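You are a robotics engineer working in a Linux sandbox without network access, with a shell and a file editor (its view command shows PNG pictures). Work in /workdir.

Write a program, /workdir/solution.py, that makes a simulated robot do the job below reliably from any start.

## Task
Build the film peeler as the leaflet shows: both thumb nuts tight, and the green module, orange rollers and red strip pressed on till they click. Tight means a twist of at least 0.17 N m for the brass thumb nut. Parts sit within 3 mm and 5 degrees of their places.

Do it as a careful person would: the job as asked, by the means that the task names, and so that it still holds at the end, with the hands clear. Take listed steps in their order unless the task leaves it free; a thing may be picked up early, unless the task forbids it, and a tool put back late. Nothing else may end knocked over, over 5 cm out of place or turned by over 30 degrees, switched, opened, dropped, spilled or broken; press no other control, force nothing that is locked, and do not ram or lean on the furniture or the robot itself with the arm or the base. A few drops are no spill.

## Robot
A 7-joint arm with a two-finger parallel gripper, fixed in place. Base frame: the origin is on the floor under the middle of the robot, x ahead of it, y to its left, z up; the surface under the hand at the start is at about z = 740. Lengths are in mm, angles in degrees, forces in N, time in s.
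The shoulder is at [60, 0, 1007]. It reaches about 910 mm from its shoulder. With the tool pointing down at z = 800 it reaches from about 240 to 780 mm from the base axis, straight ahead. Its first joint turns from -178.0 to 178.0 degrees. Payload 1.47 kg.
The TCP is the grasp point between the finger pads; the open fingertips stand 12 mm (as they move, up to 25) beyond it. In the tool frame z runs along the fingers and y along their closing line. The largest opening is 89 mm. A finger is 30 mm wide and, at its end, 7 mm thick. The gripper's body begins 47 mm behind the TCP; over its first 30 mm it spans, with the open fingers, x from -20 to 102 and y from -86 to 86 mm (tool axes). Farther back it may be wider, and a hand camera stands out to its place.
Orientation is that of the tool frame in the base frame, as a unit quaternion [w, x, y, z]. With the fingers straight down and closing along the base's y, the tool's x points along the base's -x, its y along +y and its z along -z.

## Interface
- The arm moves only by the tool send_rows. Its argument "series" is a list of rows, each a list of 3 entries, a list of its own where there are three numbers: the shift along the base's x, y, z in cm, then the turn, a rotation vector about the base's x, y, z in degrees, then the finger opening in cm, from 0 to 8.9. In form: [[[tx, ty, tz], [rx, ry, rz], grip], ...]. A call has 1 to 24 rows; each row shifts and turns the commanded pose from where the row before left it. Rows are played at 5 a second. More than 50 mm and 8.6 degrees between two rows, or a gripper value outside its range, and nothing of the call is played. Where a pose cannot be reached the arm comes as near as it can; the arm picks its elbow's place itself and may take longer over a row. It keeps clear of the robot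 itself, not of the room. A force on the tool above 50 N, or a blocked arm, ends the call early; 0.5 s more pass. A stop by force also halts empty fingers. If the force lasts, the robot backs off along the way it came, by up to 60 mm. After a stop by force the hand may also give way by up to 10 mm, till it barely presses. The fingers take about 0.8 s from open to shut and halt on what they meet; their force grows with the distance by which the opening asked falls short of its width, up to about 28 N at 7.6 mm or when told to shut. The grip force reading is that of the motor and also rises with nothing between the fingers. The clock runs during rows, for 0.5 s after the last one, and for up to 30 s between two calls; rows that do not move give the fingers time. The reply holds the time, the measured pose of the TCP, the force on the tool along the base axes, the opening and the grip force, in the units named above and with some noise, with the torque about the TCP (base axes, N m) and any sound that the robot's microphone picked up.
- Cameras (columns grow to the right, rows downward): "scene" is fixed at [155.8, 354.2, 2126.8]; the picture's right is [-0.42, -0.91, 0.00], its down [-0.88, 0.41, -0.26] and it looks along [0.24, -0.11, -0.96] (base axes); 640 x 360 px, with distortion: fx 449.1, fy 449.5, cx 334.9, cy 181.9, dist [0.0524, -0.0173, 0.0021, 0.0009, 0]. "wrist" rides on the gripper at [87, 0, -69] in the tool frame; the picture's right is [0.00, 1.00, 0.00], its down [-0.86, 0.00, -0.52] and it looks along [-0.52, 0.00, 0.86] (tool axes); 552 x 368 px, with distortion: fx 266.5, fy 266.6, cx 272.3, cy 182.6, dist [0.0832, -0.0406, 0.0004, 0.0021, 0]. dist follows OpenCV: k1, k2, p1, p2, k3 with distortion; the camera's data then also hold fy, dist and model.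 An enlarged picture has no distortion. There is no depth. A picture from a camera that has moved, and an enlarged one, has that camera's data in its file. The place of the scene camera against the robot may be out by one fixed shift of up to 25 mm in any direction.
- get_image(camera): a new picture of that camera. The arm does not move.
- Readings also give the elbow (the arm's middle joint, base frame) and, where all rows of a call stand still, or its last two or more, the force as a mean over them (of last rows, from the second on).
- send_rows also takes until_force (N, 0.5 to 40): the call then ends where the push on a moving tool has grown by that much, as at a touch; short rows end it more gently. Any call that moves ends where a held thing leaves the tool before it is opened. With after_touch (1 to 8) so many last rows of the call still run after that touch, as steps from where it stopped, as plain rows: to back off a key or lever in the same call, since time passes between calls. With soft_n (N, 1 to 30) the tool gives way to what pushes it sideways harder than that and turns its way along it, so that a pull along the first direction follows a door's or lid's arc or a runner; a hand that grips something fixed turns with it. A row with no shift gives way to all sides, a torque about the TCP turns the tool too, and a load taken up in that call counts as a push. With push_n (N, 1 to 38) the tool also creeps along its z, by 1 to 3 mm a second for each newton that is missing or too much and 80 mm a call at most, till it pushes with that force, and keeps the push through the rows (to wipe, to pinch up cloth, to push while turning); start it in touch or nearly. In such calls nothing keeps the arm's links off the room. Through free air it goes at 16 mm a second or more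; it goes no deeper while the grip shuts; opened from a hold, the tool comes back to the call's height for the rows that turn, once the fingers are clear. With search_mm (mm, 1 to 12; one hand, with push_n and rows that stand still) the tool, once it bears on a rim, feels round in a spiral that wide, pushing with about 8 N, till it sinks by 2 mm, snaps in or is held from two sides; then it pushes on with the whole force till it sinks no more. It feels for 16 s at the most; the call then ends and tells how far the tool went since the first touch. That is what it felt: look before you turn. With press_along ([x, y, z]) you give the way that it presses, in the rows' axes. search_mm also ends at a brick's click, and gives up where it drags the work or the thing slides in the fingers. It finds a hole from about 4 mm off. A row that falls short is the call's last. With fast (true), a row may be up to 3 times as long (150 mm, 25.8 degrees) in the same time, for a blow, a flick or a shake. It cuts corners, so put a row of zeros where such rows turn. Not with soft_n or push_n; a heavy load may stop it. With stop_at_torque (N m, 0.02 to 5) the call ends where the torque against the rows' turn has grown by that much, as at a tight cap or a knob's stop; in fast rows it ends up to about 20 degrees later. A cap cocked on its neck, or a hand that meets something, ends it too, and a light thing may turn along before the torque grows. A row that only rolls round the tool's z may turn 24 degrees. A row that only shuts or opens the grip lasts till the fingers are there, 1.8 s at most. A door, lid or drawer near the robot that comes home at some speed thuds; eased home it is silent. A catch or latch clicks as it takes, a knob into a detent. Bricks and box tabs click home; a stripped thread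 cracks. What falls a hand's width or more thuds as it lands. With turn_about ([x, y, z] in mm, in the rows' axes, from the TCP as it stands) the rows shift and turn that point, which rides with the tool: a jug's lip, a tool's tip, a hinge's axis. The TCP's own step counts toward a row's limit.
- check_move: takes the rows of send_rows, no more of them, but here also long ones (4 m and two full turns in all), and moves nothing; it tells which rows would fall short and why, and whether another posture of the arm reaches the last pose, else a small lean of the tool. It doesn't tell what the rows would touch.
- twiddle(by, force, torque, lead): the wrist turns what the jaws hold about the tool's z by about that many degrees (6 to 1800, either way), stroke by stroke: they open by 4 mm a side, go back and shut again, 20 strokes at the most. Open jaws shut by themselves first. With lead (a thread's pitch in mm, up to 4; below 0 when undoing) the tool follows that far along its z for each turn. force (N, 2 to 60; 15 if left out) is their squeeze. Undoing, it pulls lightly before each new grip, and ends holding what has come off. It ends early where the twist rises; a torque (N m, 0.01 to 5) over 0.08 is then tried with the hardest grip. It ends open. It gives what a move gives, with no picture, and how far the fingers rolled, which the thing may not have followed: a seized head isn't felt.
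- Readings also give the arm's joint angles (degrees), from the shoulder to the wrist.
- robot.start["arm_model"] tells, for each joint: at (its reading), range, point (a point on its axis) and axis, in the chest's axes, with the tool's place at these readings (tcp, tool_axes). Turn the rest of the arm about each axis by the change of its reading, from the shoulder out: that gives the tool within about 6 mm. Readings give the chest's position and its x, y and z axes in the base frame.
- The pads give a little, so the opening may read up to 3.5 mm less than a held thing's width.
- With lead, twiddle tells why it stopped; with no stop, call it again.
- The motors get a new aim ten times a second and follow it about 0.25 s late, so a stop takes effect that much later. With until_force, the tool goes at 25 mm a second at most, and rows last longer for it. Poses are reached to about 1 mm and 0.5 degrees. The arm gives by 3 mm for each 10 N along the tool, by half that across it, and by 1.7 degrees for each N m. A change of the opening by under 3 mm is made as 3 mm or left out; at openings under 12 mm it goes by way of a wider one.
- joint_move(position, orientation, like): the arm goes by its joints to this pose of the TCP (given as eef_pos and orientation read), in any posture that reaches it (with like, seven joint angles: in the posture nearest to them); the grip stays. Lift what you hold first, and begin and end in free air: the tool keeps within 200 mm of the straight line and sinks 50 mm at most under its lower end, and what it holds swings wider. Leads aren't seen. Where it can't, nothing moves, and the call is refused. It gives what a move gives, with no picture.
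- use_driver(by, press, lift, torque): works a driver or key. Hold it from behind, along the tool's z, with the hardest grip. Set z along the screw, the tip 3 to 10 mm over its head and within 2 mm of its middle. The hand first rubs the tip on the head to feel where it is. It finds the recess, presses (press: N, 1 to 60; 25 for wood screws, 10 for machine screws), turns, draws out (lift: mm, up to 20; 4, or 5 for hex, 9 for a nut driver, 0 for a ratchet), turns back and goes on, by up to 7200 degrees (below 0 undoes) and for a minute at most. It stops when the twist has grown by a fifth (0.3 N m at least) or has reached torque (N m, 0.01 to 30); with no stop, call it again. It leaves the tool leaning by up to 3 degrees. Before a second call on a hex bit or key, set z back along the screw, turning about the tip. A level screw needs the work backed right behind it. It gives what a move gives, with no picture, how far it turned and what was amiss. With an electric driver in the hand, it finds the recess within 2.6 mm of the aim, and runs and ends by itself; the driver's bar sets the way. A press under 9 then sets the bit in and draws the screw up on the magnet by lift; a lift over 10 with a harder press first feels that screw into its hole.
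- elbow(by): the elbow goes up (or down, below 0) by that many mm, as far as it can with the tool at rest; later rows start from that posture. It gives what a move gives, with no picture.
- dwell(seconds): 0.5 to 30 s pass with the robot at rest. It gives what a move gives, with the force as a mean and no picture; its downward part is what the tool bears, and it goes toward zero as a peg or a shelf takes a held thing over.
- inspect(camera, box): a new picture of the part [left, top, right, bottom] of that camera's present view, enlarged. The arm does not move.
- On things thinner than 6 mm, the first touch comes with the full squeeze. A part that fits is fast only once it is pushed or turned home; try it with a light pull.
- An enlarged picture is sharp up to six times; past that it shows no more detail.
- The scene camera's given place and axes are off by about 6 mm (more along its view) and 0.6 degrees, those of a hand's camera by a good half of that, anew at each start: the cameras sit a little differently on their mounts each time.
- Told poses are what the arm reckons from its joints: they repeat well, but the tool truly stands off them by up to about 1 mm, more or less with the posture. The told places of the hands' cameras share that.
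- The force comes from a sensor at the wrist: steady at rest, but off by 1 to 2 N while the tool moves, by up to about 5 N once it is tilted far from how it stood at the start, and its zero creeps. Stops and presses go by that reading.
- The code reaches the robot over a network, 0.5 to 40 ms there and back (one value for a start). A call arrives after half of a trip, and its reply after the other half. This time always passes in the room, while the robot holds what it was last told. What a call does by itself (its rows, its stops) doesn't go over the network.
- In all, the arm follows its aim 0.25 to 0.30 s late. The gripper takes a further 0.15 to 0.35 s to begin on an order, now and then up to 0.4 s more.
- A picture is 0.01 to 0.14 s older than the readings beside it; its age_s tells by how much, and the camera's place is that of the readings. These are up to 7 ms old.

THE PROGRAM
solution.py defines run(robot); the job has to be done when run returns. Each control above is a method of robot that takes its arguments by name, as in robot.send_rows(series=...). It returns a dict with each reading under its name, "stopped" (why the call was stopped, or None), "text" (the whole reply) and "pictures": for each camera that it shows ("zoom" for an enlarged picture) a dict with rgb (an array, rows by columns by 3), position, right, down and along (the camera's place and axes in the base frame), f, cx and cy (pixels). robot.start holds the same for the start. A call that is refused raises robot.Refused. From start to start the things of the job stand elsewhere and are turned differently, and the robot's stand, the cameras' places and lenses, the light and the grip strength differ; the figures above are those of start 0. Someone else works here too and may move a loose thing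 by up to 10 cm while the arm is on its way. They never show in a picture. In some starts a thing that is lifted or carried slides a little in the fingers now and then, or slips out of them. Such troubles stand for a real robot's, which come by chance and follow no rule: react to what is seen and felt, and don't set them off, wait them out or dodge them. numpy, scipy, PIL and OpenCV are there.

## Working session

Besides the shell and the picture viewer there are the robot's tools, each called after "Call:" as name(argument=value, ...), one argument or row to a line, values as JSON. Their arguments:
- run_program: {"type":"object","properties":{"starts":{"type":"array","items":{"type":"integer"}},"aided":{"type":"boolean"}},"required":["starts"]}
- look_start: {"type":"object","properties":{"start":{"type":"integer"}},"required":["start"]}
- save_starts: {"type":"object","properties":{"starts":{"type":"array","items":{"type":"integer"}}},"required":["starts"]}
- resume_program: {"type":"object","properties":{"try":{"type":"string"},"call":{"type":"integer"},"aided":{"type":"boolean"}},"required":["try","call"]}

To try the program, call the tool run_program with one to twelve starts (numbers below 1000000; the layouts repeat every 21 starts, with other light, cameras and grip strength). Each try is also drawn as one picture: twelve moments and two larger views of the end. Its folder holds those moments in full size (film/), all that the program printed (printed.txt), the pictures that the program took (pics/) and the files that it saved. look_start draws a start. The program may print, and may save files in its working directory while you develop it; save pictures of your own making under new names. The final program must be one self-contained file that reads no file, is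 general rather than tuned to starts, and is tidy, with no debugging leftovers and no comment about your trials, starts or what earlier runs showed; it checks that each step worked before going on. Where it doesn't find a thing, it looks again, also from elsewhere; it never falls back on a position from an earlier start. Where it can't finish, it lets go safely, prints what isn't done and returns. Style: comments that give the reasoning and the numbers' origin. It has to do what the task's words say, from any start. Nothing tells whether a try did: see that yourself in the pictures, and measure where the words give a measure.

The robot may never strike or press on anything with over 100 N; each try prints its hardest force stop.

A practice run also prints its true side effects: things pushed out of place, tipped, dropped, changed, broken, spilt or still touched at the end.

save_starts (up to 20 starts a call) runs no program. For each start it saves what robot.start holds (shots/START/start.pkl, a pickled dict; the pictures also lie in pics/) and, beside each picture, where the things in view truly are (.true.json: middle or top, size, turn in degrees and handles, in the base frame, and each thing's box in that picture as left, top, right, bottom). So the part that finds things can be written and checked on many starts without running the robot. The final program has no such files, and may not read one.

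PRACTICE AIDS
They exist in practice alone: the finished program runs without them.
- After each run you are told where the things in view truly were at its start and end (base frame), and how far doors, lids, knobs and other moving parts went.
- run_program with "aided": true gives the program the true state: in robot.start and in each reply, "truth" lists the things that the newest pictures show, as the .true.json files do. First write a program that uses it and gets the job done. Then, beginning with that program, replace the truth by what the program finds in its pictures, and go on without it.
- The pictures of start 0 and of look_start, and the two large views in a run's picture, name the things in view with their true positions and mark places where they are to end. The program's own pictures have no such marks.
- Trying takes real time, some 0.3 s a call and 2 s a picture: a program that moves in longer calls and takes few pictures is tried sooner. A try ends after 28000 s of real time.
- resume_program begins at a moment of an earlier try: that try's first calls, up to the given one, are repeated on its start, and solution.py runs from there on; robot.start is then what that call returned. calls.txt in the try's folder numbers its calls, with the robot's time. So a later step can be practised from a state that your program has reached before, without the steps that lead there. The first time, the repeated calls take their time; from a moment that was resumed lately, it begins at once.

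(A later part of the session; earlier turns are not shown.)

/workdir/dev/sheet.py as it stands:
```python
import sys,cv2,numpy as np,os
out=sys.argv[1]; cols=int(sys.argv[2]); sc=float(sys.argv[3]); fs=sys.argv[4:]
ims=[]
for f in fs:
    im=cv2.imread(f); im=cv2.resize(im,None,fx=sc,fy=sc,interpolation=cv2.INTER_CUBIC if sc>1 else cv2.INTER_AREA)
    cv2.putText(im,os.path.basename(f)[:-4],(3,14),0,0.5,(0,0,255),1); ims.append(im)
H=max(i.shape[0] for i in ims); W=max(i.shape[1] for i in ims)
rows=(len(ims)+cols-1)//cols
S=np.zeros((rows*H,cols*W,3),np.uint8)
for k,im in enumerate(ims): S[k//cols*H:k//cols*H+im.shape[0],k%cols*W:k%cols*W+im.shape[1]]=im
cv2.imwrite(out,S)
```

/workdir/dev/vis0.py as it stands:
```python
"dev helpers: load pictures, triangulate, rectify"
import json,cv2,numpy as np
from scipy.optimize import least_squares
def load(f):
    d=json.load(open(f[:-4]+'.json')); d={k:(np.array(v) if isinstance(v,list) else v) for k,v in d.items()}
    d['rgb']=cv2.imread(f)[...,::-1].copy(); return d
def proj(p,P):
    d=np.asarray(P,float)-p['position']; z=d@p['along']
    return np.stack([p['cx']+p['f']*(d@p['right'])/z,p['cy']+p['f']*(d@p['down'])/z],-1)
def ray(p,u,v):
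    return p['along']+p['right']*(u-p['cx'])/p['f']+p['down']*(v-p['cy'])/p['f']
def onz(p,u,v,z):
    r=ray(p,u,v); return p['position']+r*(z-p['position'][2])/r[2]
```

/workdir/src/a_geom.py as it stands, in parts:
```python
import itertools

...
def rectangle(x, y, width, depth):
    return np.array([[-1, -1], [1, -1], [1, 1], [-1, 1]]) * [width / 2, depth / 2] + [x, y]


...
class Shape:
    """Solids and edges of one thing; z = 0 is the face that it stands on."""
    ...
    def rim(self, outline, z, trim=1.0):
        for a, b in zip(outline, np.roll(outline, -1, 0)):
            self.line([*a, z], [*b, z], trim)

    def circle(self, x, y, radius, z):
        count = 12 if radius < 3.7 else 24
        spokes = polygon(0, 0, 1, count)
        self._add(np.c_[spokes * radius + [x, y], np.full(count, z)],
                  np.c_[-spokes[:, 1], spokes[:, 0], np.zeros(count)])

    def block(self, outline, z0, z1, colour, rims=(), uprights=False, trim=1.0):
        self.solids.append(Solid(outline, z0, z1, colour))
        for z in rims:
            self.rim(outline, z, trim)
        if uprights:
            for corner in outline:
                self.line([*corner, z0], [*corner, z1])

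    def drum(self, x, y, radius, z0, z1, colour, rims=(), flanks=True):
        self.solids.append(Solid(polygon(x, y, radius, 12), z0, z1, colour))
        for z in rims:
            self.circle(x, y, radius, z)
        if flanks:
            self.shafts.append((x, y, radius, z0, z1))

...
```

View /workdir/pics/s.png

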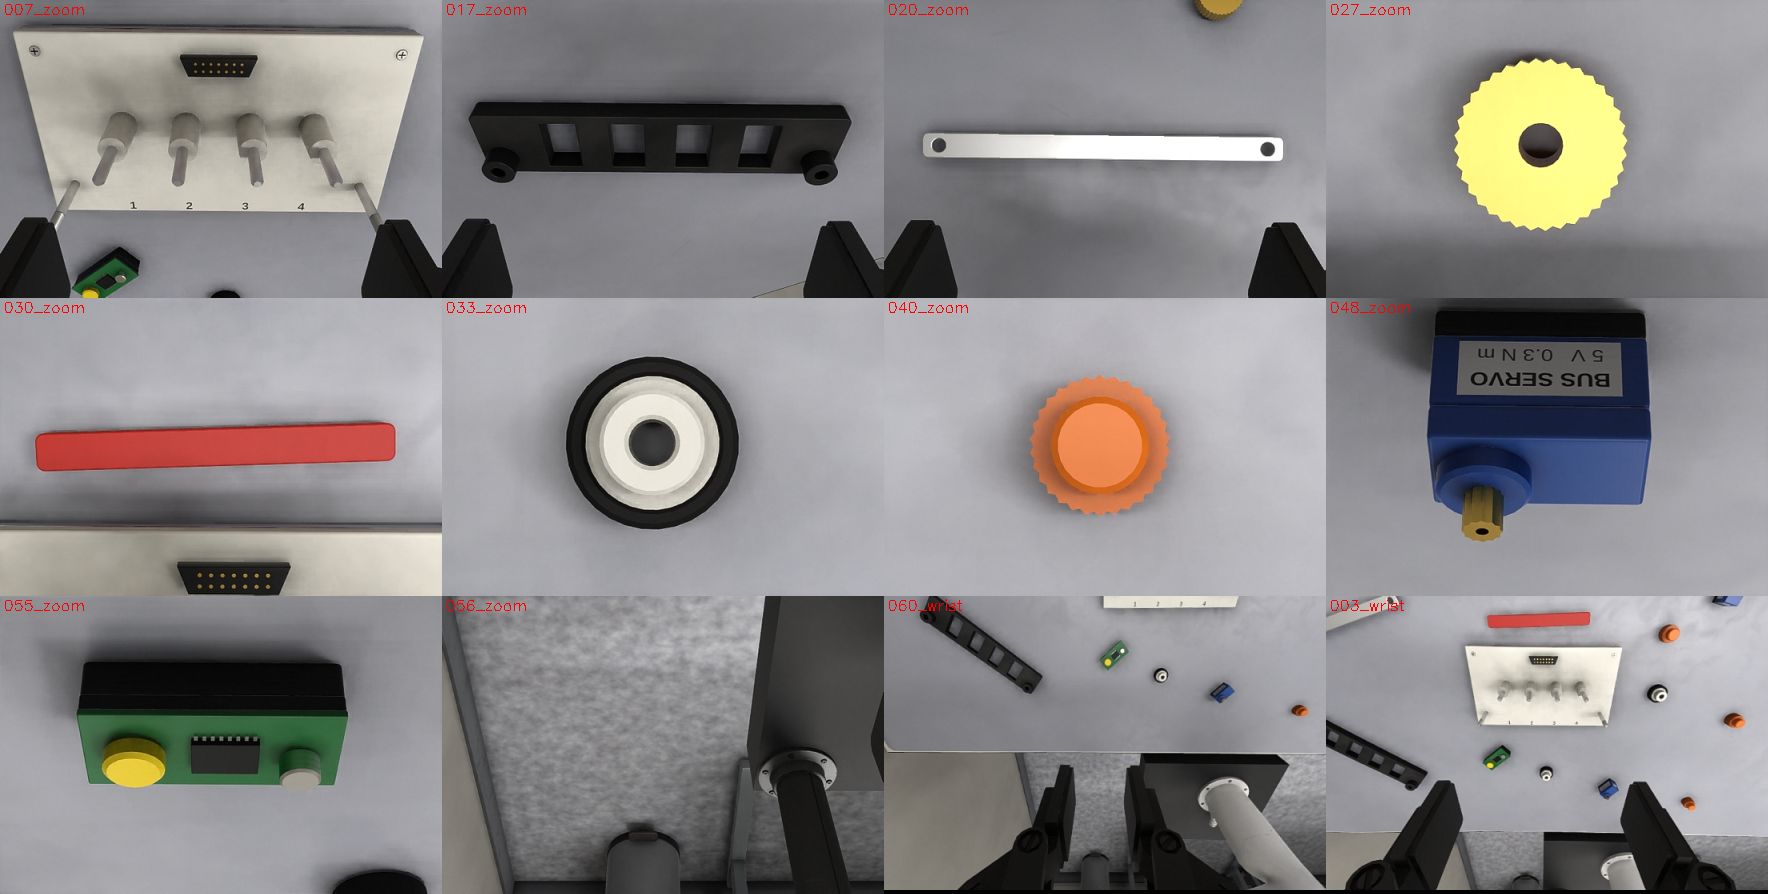

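```bash
cd /workdir; sed -n '/^def run/,$p' runs/008_start0/solution.py; cut -c1-170 runs/008_start0/printed.txt | head; tail -14 runs/009_start1/printed.txt | cut -c1-200; python3 - <<'E'
import pickle
s=pickle.load(open('shots/0/start.pkl','rb')); print(s['arm_model']); print(s.keys()); print({k:(v if k!='rgb' else v.shape) for k,v in s['pictures']['wrist'].items()})
E
cat dev/col.py | head -40; ls runs/008_start0/pics | grep png | tr '\n' ' '; head -c 600 runs/008_start0/truth.json
```

```text
def run(robot):
    import builtins,pickle
    a=Arm(robot); seen={}; log=[]
    pr=builtins.print
    def shot():
        r=robot.get_image(camera='wrist')
        for t in r['truth']: seen[(t['name'],tuple(t['centre']))]=t
        return r['pictures']['wrist']
    views=[(az,620,31) for az in(-42,-14,14,42)]+[(45,560,5),(0,560,5),(-45,560,5)]
    for az,r,t in views:
        R=Rz(az)@Ry(-t)@DOWN; c=np.array([60+r*np.cos(np.radians(az)),r*np.sin(np.radians(az)),1140])
        builtins.print=lambda *a,**k:None
        try: a.jm(c-R@CAM,R)
        except robot.Refused as e: pr('refused',az,e)
        builtins.print=pr
        shot()
    json.dump(list(seen.values()),open('truth.json','w'))
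    print([(t['name'],t['centre'],t['size'],t['yaw']) for t in seen.values() if t['name'].split()[-1] not in('servo','roller','nut','bar','frame','strip','module')])
[]
[450.5, 200.0, 900.5] 38.6 [ 0.   0.  -0.1] [450.5, 200.0, 900.5] [-0.1, 0.0, 0.1]
jm [505.9 401.5 900. ] [42.  28.3  0.  89.9 -0.  61.8  0. ] 0.04 -> [505.6, 402.0, 899.9] [41.0, 28.4, 1.2, 89.6, -0.5, 62.0, 0.6] None 2.8
720 0 [-0.6 -0.3 -0.8] [41.6, 70.3, 1.3, 29.1, -1.1, 80.7, 0.0] None 43.0 [42.  69.5  0.  30.6 -0.  79.9  0. ]
    every row is in reach
780 22 [-0.3  0.4  0. ] [41.3, 58.3, 1.3, 58.6, -1.5, 41.2, 0.7] None 44.3 [42.  58.1  0.  59.  -0.  40.9  0. ]
    every row is in reach
820 35 [0.2 0.  0.4] [41.2, 61.9, 1.3, 58.8, -1.7, 24.6, 0.8] None 45.3 [42.  61.7  0.  59.6 -0.  23.8  0. ]
    every row is in reach
850 47 [-0.2  0.7  0.4] [41.5, 67.5, 0.8, 56.4, -2.0, 9.2, 1.2] None 46.5 [42.  67.4  0.  56.9 -0.   8.8  0. ]
    every row is in reach
862 53 [ 0.5 -0.1  0. ] [41.6, 71.4, 0.5, 53.7, -2.0, 1.7, 1.5] None 47.4 [42.  71.2  0.  54.  -0.   1.8  0. ]
    every row is in reach
870 56 [-0.1  0.1 -0.1] [41.6, 74.6, 0.4, 49.9, -2.0, -0.7, 1.6] None 48.2 [42.  74.5  0.  50.  -0.  -0.5  0. ]
    every row is in reach
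{'at': [87.23, -42.2, -61.51, 123.7, -36.66, 81.67, -140.4], 'range': [[-175.0, 175.0], [-116.0, 118.0], [-175.0, 175.0], [-3.0, 181.0], [-175.0, 175.0], [-95.0, 178.0], [-175.0, 175.0]], 'point': [[60.0, 0.0, 0.0], [60.0, 0.0, 0.0], [50.5, -196.6, 217.0], [97.5, -180.3, 233.9], [395.0, 5.8, 245.9], [395.0, 5.8, 245.9], [453.7, 54.2, 149.0]], 'axis': [[0.0, 0.0, 1.0], [-0.9988, 0.0484, 0.0], [-0.0325, -0.671, 0.7408], [-0.445, 0.6734, 0.5904], [0.7626, 0.6306, -0.1445], [-0.6373, 0.7706, -0.0005], [0.0006, -0.0002, -1.0]], 'slides': [False, False, False, False, False, False, False], 'tcp': [453.7, 54.1, -0.8], 'tool_axes': [[-1.0, 0.0002, -0.0006], [0.0002, 1.0, -0.0002], [0.0006, -0.0002, -1.0]]}
dict_keys(['stopped', 'text', 'time_s', 'eef_pos', 'orientation', 'force', 'ft_torque', 'finger_gap', 'grip_force', 'joint angles', 'elbow', 'chest position', 'chest axes', 'pictures', 'arm_model'])
{'position': array([ 367. ,   54.8, 1074.1]), 'right': array([ 3.e-04,  1.e+00, -1.e-04]), 'down': array([ 8.561e-01, -2.000e-04,  5.168e-01]), 'along': array([ 5.168e-01, -3.000e-04, -8.561e-01]), 'f': 266.5, 'cx': 272.3, 'cy': 182.6, 'fy': 266.6, 'dist': array([ 0.0832, -0.0406,  0.0004,  0.0021,  0.    ]), 'model': 'radial', 'age_s': 0.022, 'rgb': (368, 552, 3)}
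import sys,glob,json,cv2,numpy as np
sys.path.insert(0,'/workdir/dev')
from vis0 import load
from scipy import ndimage as ni
np.set_printoptions(precision=2,suppress=True,linewidth=200)
def proj(p,P):
    d=np.asarray(P,float)-p['position']; z=d@p['along']; x=d@p['right']/z; y=d@p['down']/z; k=p['dist']; r2=x*x+y*y; s=1+k[0]*r2+k[1]*r2*r2
    return p['cx']+p['f']*x*s,p['cy']+p['f']*y*s
for s in [0,3,4,10,11,12,16,17]:
    T=json.load(open(f'runs/008_start{s}/truth.json')); out={}; tabs=[]
    for f in sorted(glob.glob(f'runs/008_start{s}/pics/*wrist.png'))[1:]:
        p=load(f); L=np.log(cv2.GaussianBlur(p['rgb'].astype(np.float32),(0,0),.8)+8)
        F=np.stack([L[...,0]-L[...,1],L[...,2]-L[...,1],L.mean(2)],-1)
        tb=[]; vals=[]
        for t in T:
            u,v=proj(p,t['centre'])
            if 30<u<520 and 30<v<225:
                u,v=int(u),int(v); bg=np.median(F[v-28:v+29,u-28:u+29].reshape(-1,3),0); tb.append(bg)
                c=np.array(t['centre'],float); c[2]=t['foot_top_z'][1]-(8 if 'servo' in t['name'] else 2)
                if 'nut' in t['name']: c[0]+=7
                u,v=proj(p,c); vals.append((t['name'][:8],F[int(round(v)),int(round(u))]-bg))
        if tb: tabs.append(np.median(tb,0))
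        for k,v in vals: out.setdefault(k,[]).append(v)
        noise=(p['rgb'][...,1].astype(float)-cv2.medianBlur(p['rgb'][...,1].copy(),5)); noise=np.percentile(np.abs(noise),68)
    print(s,'table',np.array(tabs).min(0),np.array(tabs).max(0),noise)
    if s in(0,11,16,17):
      for k,v in out.items(): print('    ',k,np.percentile(v,10,0),np.percentile(v,90,0))
ims=[]
for s,k in [(0,3),(4,1),(11,2),(12,3),(16,4),(17,5)]:
    f=sorted(glob.glob(f'runs/008_start{s}/pics/*wrist.png'))[k]; p=load(f); L=np.log(cv2.GaussianBlur(p['rgb'].astype(np.float32),(0,0),.8)+8)
    c=L[...,2]-.5*(L[...,0]+L[...,1]); c-=np.percentile(c,70)
    ims.append(np.hstack([p['rgb'][...,::-1],cv2.applyColorMap(np.clip(128+c*600,0,255).astype(np.uint8),cv2.COLORMAP_JET)]))
cv2.imwrite('pics/s.png',cv2.resize(np.vstack([np.hstack(ims[i:i+2]) for i in(0,2,4)]),None,fx=.85,fy=.85))
000_scene.png 000_wrist.png 002_wrist.png 005_wrist.png 007_wrist.png 009_wrist.png 012_wrist.png 014_wrist.png 016_wrist.png [{"name": "servo frame", "centre": [422.0, 535.0, 752.0], "size": [202.0, 44.0, 24.0], "yaw": -129.0, "tilt": 0, "foot_top_z": [740.0, 764.0]}, {"name": "clamp bar", "centre": [629.0, 497.0, 744.0], "size": [198.0, 14.0, 8.0], "yaw": -74.0, "tilt": 0, "foot_top_z": [740.0, 748.0]}, {"name": "blue servo", "centre": [720.0, 229.0, 757.0], "size": [18.0, 32.0, 34.0], "yaw": -69.0, "tilt": 0, "foot_top_z": [740.0, 774.0]}, {"name": "black pinch roller", "centre": [707.0, 61.0, 750.0], "size": [26.0, 26.0, 21.0], "yaw": 150.0, "tilt": 0, "foot_top_z": [740.0, 761.0]}, {"name": "blue servo", "centre
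```

```bash
cd /workdir; python3 dev/sheet.py pics/s.png 4 0.8 $(ls runs/008_start3/pics/*wrist.png | tail -7) runs/008_start3/pics/000_scene.png $(ls runs/008_start12/pics/*wrist.png | tail -7) runs/008_start12/pics/000_scene.png
```

```text
(no output)
```

View /workdir/pics/s.png

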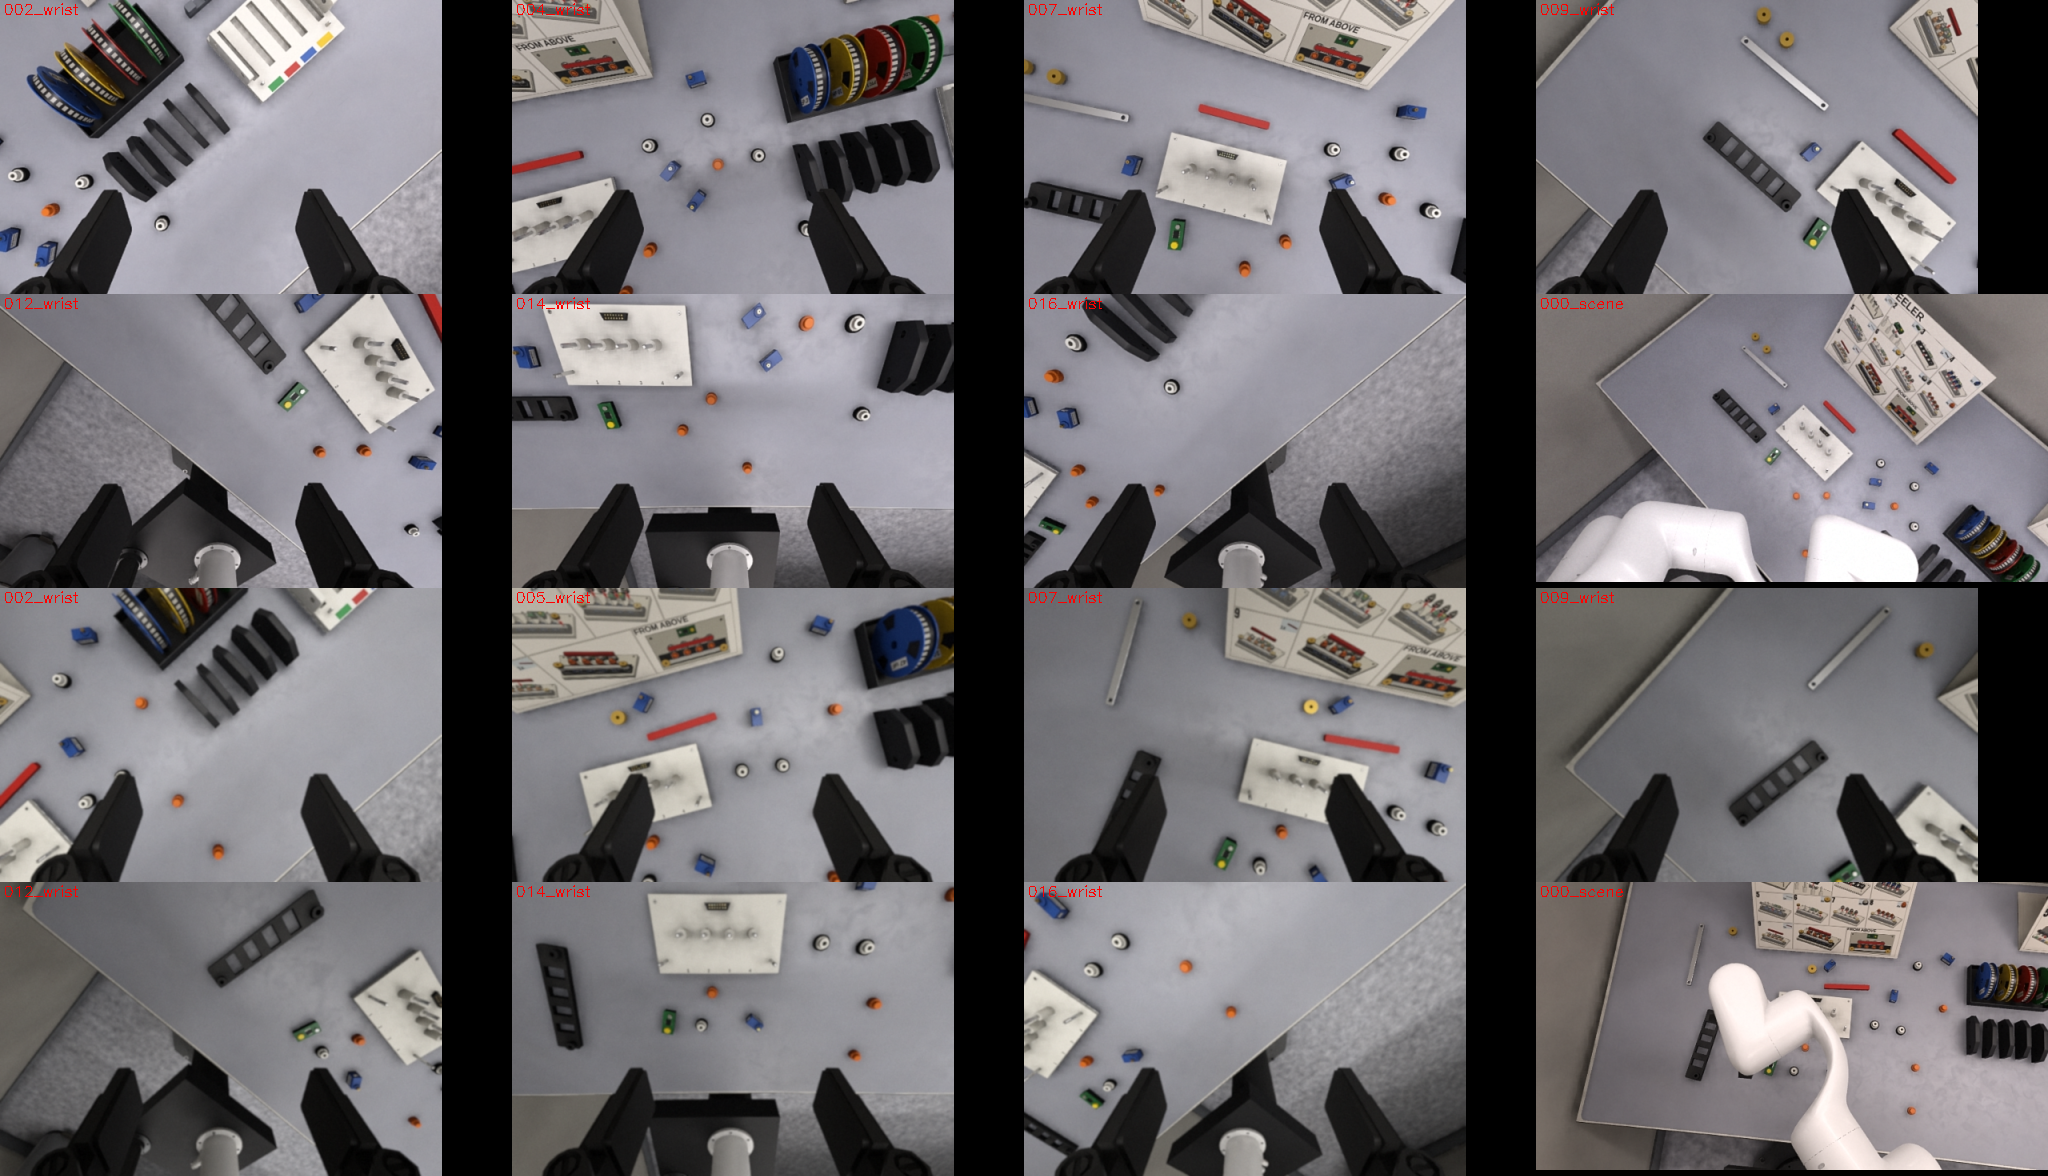

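```bash
cd /workdir; cat > src/b_parts.py <<'E'


# ---------------------------------------------------------------------------
# The peeler. Its frame lies in the middle of the base plate's top, with x from
# lane 1 to lane 4 and y towards the plug. Every part is described in the axes
# that it has once fitted. Sizes were measured in enlarged pictures.
# ---------------------------------------------------------------------------

PLATE = 14.9                                    # the plate's top above the table
LANES = 36.7 * np.array([-1.5, -0.5, 0.5, 1.5])
POST_Y, PIN_TOP, POST_TOP = 5.55, 57.8, 29.1
STUDS, STUD_Y, STUD_TOP = (-90.0, 90.0), -36.9, 44.8
PLUG_Y, PLUG_TOP = 43.05, 8.1
FRAME_Y, FRAME_TOP, BOSS_TOP = -26.9, 11.4, 22.7
SHAFT_Y, SERVO_TOP, SHAFT_TOP = 8.0, 23.35, 33.35


def base_shape():
    shape = Shape(3.0)
    shape.block(rectangle(0, 0, 211.5, 117.45), -PLATE, 0, "pale", rims=[0], trim=3)
    for x in LANES:
        shape.drum(x, POST_Y, 8.2, 0, POST_TOP - 8, None, flanks=False)
        shape.drum(x, POST_Y, 7.55, POST_TOP - 8, POST_TOP, None, rims=[POST_TOP], flanks=False)
        shape.drum(x, POST_Y, 2.9, POST_TOP, PIN_TOP - 1.5, None)
    for x in STUDS:
        shape.drum(x, STUD_Y, 2.95, 0, STUD_TOP - 1.5, None)
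        shape.circle(np.sign(x) * 96.15, 49.1, 2.9, 0.5)
    plug = np.array([[-15.95, -4.6], [15.95, -4.6], [19.7, 4.6], [-19.7, 4.6]]) + [0, PLUG_Y]
    shape.block(plug, 0, PLUG_TOP, "black", rims=[0, PLUG_TOP])
    return shape


def module_shape():
    shape = Shape()
    shape.block(rectangle(0, 0, 49.5, 21.6), 0, 11.9, "black", rims=[0], uprights=True)
    shape.block(rectangle(0, 0, 49.7, 23.9), 11.9, 13.4, "green", rims=[13.4])
    shape.block(rectangle(-2.5, 0, 13, 10), 13.4, 15.2, None, rims=[15.2])
    shape.drum(15, 0, 6, 13.4, 17.5, "brass", rims=[17.5])
    shape.drum(-16.8, 0, 3.9, 13.4, 19.6, None, rims=[19.6])
    return shape


def frame_shape():
    shape = Shape(2.5)
    sides = [-101, *(x + side * 9.6 for x in LANES for side in (-1, 1)), 101]
    for left, right in zip(sides[::2], sides[1::2]):
        shape.block(rectangle((left + right) / 2, 0, right - left, 44), 0, FRAME_TOP, "black")
    for y in (-19.425, 19.425):
        shape.block(rectangle(0, y, 202, 5.15), 0, FRAME_TOP, "black")
    for z in (0, FRAME_TOP):
        shape.rim(rectangle(0, 0, 202, 44), z, trim=4)
        for x in LANES:
            shape.rim(rectangle(x, 0, 19.2, 33.7), z, trim=2)
    for x in STUDS:
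        shape.drum(x, STUD_Y - FRAME_Y, 9, FRAME_TOP, BOSS_TOP, "black", rims=[BOSS_TOP])
        shape.circle(x, STUD_Y - FRAME_Y, 3.75, BOSS_TOP)
    return shape


def servo_shape():
    shape = Shape()
    outline = rectangle(0, 0, 17.75, 31.7)
    shape.block(outline, 0, 5.8, None, rims=[0, 5.8])
    shape.block(outline, 5.8, SERVO_TOP, "blue", rims=[SERVO_TOP], uprights=True)
    shape.drum(0, SHAFT_Y, 7.05, SERVO_TOP, 26.8, "blue", rims=[26.8])
    shape.drum(0, SHAFT_Y, 2.85, 26.8, SHAFT_TOP, "brass", rims=[SHAFT_TOP])
    return shape


def bar_shape():
    shape = Shape(2.5)
    shape.block(rectangle(0, 0, 198, 14), 0, 8, "steel", rims=[0, 8], trim=2)
    for x in STUDS:
        shape.circle(x, 0, 3.85, 8)
    return shape


def nut_shape():
    shape = Shape()
    shape.drum(0, 0, 12.3, 0, 14, "brass", rims=[0, 14])
    shape.circle(0, 0, 3.15, 14)
    return shape


def pinch_shape():
    shape = Shape()
    shape.drum(0, 0, 13, 0, 11.25, "black", rims=[1, 11.25])
    shape.drum(0, 0, 10, 11.25, 12, "pale", rims=[12], flanks=False)
    shape.drum(0, 0, 7.5, 12, 21, "pale", rims=[21])
    shape.circle(0, 0, 3.3, 21)
    return shape


def drive_shape():
    shape = Shape()
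    shape.drum(0, 0, 10.3, 0, 11.9, "orange", rims=[0, 11.9])
    shape.drum(0, 0, 7, 11.9, 19.9, "orange", rims=[19.9])
    shape.drum(0, 0, 6, 19.9, 21, "orange", rims=[21], flanks=False)
    return shape


def strip_shape():
    shape = Shape(2.5)
    shape.block(rectangle(0, 0, 132, 14), 0, 10, "red", rims=[0, 10], trim=2)
    return shape


@dataclass
class Hold:
    """A way to grip a part, in the part's axes."""
    width: float                # between the pads
    tips: float                 # the fingertips' height above the part's underside
    heading: float = 90.0       # where the tool's x (the camera's side) points
    period: float = 180.0       # it serves as well after this turn; 0 for any turn
    at: tuple = (0.0, 0.0)      # the middle of the grip
    slack: float = 5.0          # room left beside each pad when open


@dataclass(eq=False)
class Kind:
    name: str
    shape: Shape
    colour: str                 # the colour that it is found by
    period: float               # it looks the same after this turn; 0 if it is round
    seats: tuple = ()           # where it belongs on the peeler
    mouth: float = 0.0          # its underside's height where it first meets its pin or pocket
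    hold: Hold = None           # the grip for fitting it
    spares: tuple = ()          # further grips, to fetch it from an awkward place
    clicks: bool = False


BASE = Kind("base", base_shape(), "pale", 360)
MODULE = Kind(
    "green module", module_shape(), "green", 360, [(0, PLUG_Y, 0)], PLUG_TOP,
    Hold(49.7, 4, period=360), [Hold(49.7, 3), Hold(23.9, 3, heading=0)], clicks=True)
# Across its width the frame cannot be fitted, as a finger would land on the posts;
# so the fingers go into the two middle pockets and take the web between them.
FRAME = Kind(
    "frame", frame_shape(), "black", 360, [(0, FRAME_Y, 0)], STUD_TOP,
    Hold(17.5, 2.5, period=360, slack=3),
    [Hold(44, 2.5, heading=0, at=(x, 0)) for x in (0, -35, 35)])
# The tips stay above the frame, and the shaft faces the camera.
SERVO = Kind(
    "servo", servo_shape(), "blue", 360, [(x, FRAME_Y, 0) for x in LANES], FRAME_TOP,
    Hold(17.75, 13.5, period=360, slack=3.5), [Hold(17.75, 6), Hold(31.7, 6, heading=0)])
BAR = Kind(
    "clamp bar", bar_shape(), "steel", 180, [(0, STUD_Y, SERVO_TOP)], STUD_TOP,
    Hold(14, 3, heading=0, slack=3),
    [Hold(14, 2, heading=0, at=(x, 0)) for x in (0, -35, 35)])
NUT = Kind(
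    "thumb nut", nut_shape(), "brass", 0, [(x, STUD_Y, SERVO_TOP + 8) for x in STUDS], STUD_TOP,
    Hold(24.6, 3, period=0), [Hold(24.6, 2.5, period=0)])
PINCH = Kind(
    "pinch roller", pinch_shape(), "black", 0, [(x, POST_Y, POST_TOP) for x in LANES], PIN_TOP,
    Hold(15, 13.2, period=0, slack=3.5), [Hold(26, 2.5, period=0)])
# Held 3.5 mm off centre, so that the pads' back edges clear the pinch roller.
DRIVE = Kind(
    "orange roller", drive_shape(), "orange", 0,
    [(x, FRAME_Y + SHAFT_Y, 28) for x in LANES], SHAFT_TOP,
    Hold(14, 13.2, period=0, at=(0, -3.5), slack=3.5), [Hold(20.6, 2.5, period=0)], clicks=True)
STRIP = Kind(
    "red strip", strip_shape(), "red", 180, [(0, POST_Y, 51)], PIN_TOP,
    Hold(14, 2.5, heading=0, slack=3.5),
    [Hold(14, 2, heading=0, at=(x, 0)) for x in (0, -35, 35)], clicks=True)
LEAFLET_ORDER = (MODULE, FRAME, SERVO, BAR, NUT, PINCH, DRIVE, STRIP)


@dataclass(eq=False)
class Thing:
    kind: Kind
    pose: np.ndarray
    score: float = 1.0          # how well the pictures bear it out, 0 to 1
E
sed -i 's/^import itertools$/import itertools\nfrom dataclasses import dataclass/' src/a_geom.py
cat > dev/cls.py <<'E'
import sys,glob; sys.path.insert(0,'/workdir/dev')
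import cv2,numpy as np
from vis0 import load
def feat(p):
    L=np.log(cv2.GaussianBlur(p['rgb'].astype(np.float32),(0,0),.8)+8)
    return L[...,0]-L[...,1],L[...,2]-L[...,1],L.mean(2)
ims=[]
for s,k in eval(sys.argv[1]):
    fs=sorted(glob.glob(f'runs/008_start{s}/pics/*wrist.png'))
    p=load(fs[min(6,len(fs)-1)]); r,b,l=feat(p); r0,b0=np.median(r[:200]),np.median(b[:200]); l0=np.median(l[:200])
    p=load(fs[k]); r,b,l=feat(p)
    near=(np.hypot(r-r0,b-b0)<.025); ref=np.percentile(l[near],60)
    r=r-r0;b=b-b0
    K=np.ones((61,61),np.uint8); sm=cv2.medianBlur(l,5)
    back=cv2.morphologyEx(np.minimum(sm,ref),cv2.MORPH_CLOSE,K)
    low=cv2.morphologyEx(sm,cv2.MORPH_OPEN,np.ones((21,21),np.uint8))
    cm=lambda v:cv2.applyColorMap(np.clip(128+v,0,255).astype(np.uint8),cv2.COLORMAP_JET)
    ims.append(np.hstack([p['rgb'][...,::-1],cm((b-r/2)*1200),cm((l-back)*200),cm((l-low)*400)]))
    print(s,r0,b0,ref)
cv2.imwrite('pics/s.png',cv2.resize(np.vstack(ims),None,fx=.8,fy=.8))
E
python3 dev/cls.py "[(12,4),(12,2),(3,1),(17,3),(11,4),(4,3)]"
```

```text
12 0.0046224594 0.030803442 4.8622355
12 0.0046224594 0.030803442 5.0899315
3 0.013658047 0.058172703 5.217313
17 -0.004293442 0.017553091 5.0938134
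11 0.08288765 -0.022815704 5.1889405
4 -0.044269085 0.043550253 4.9873934
```

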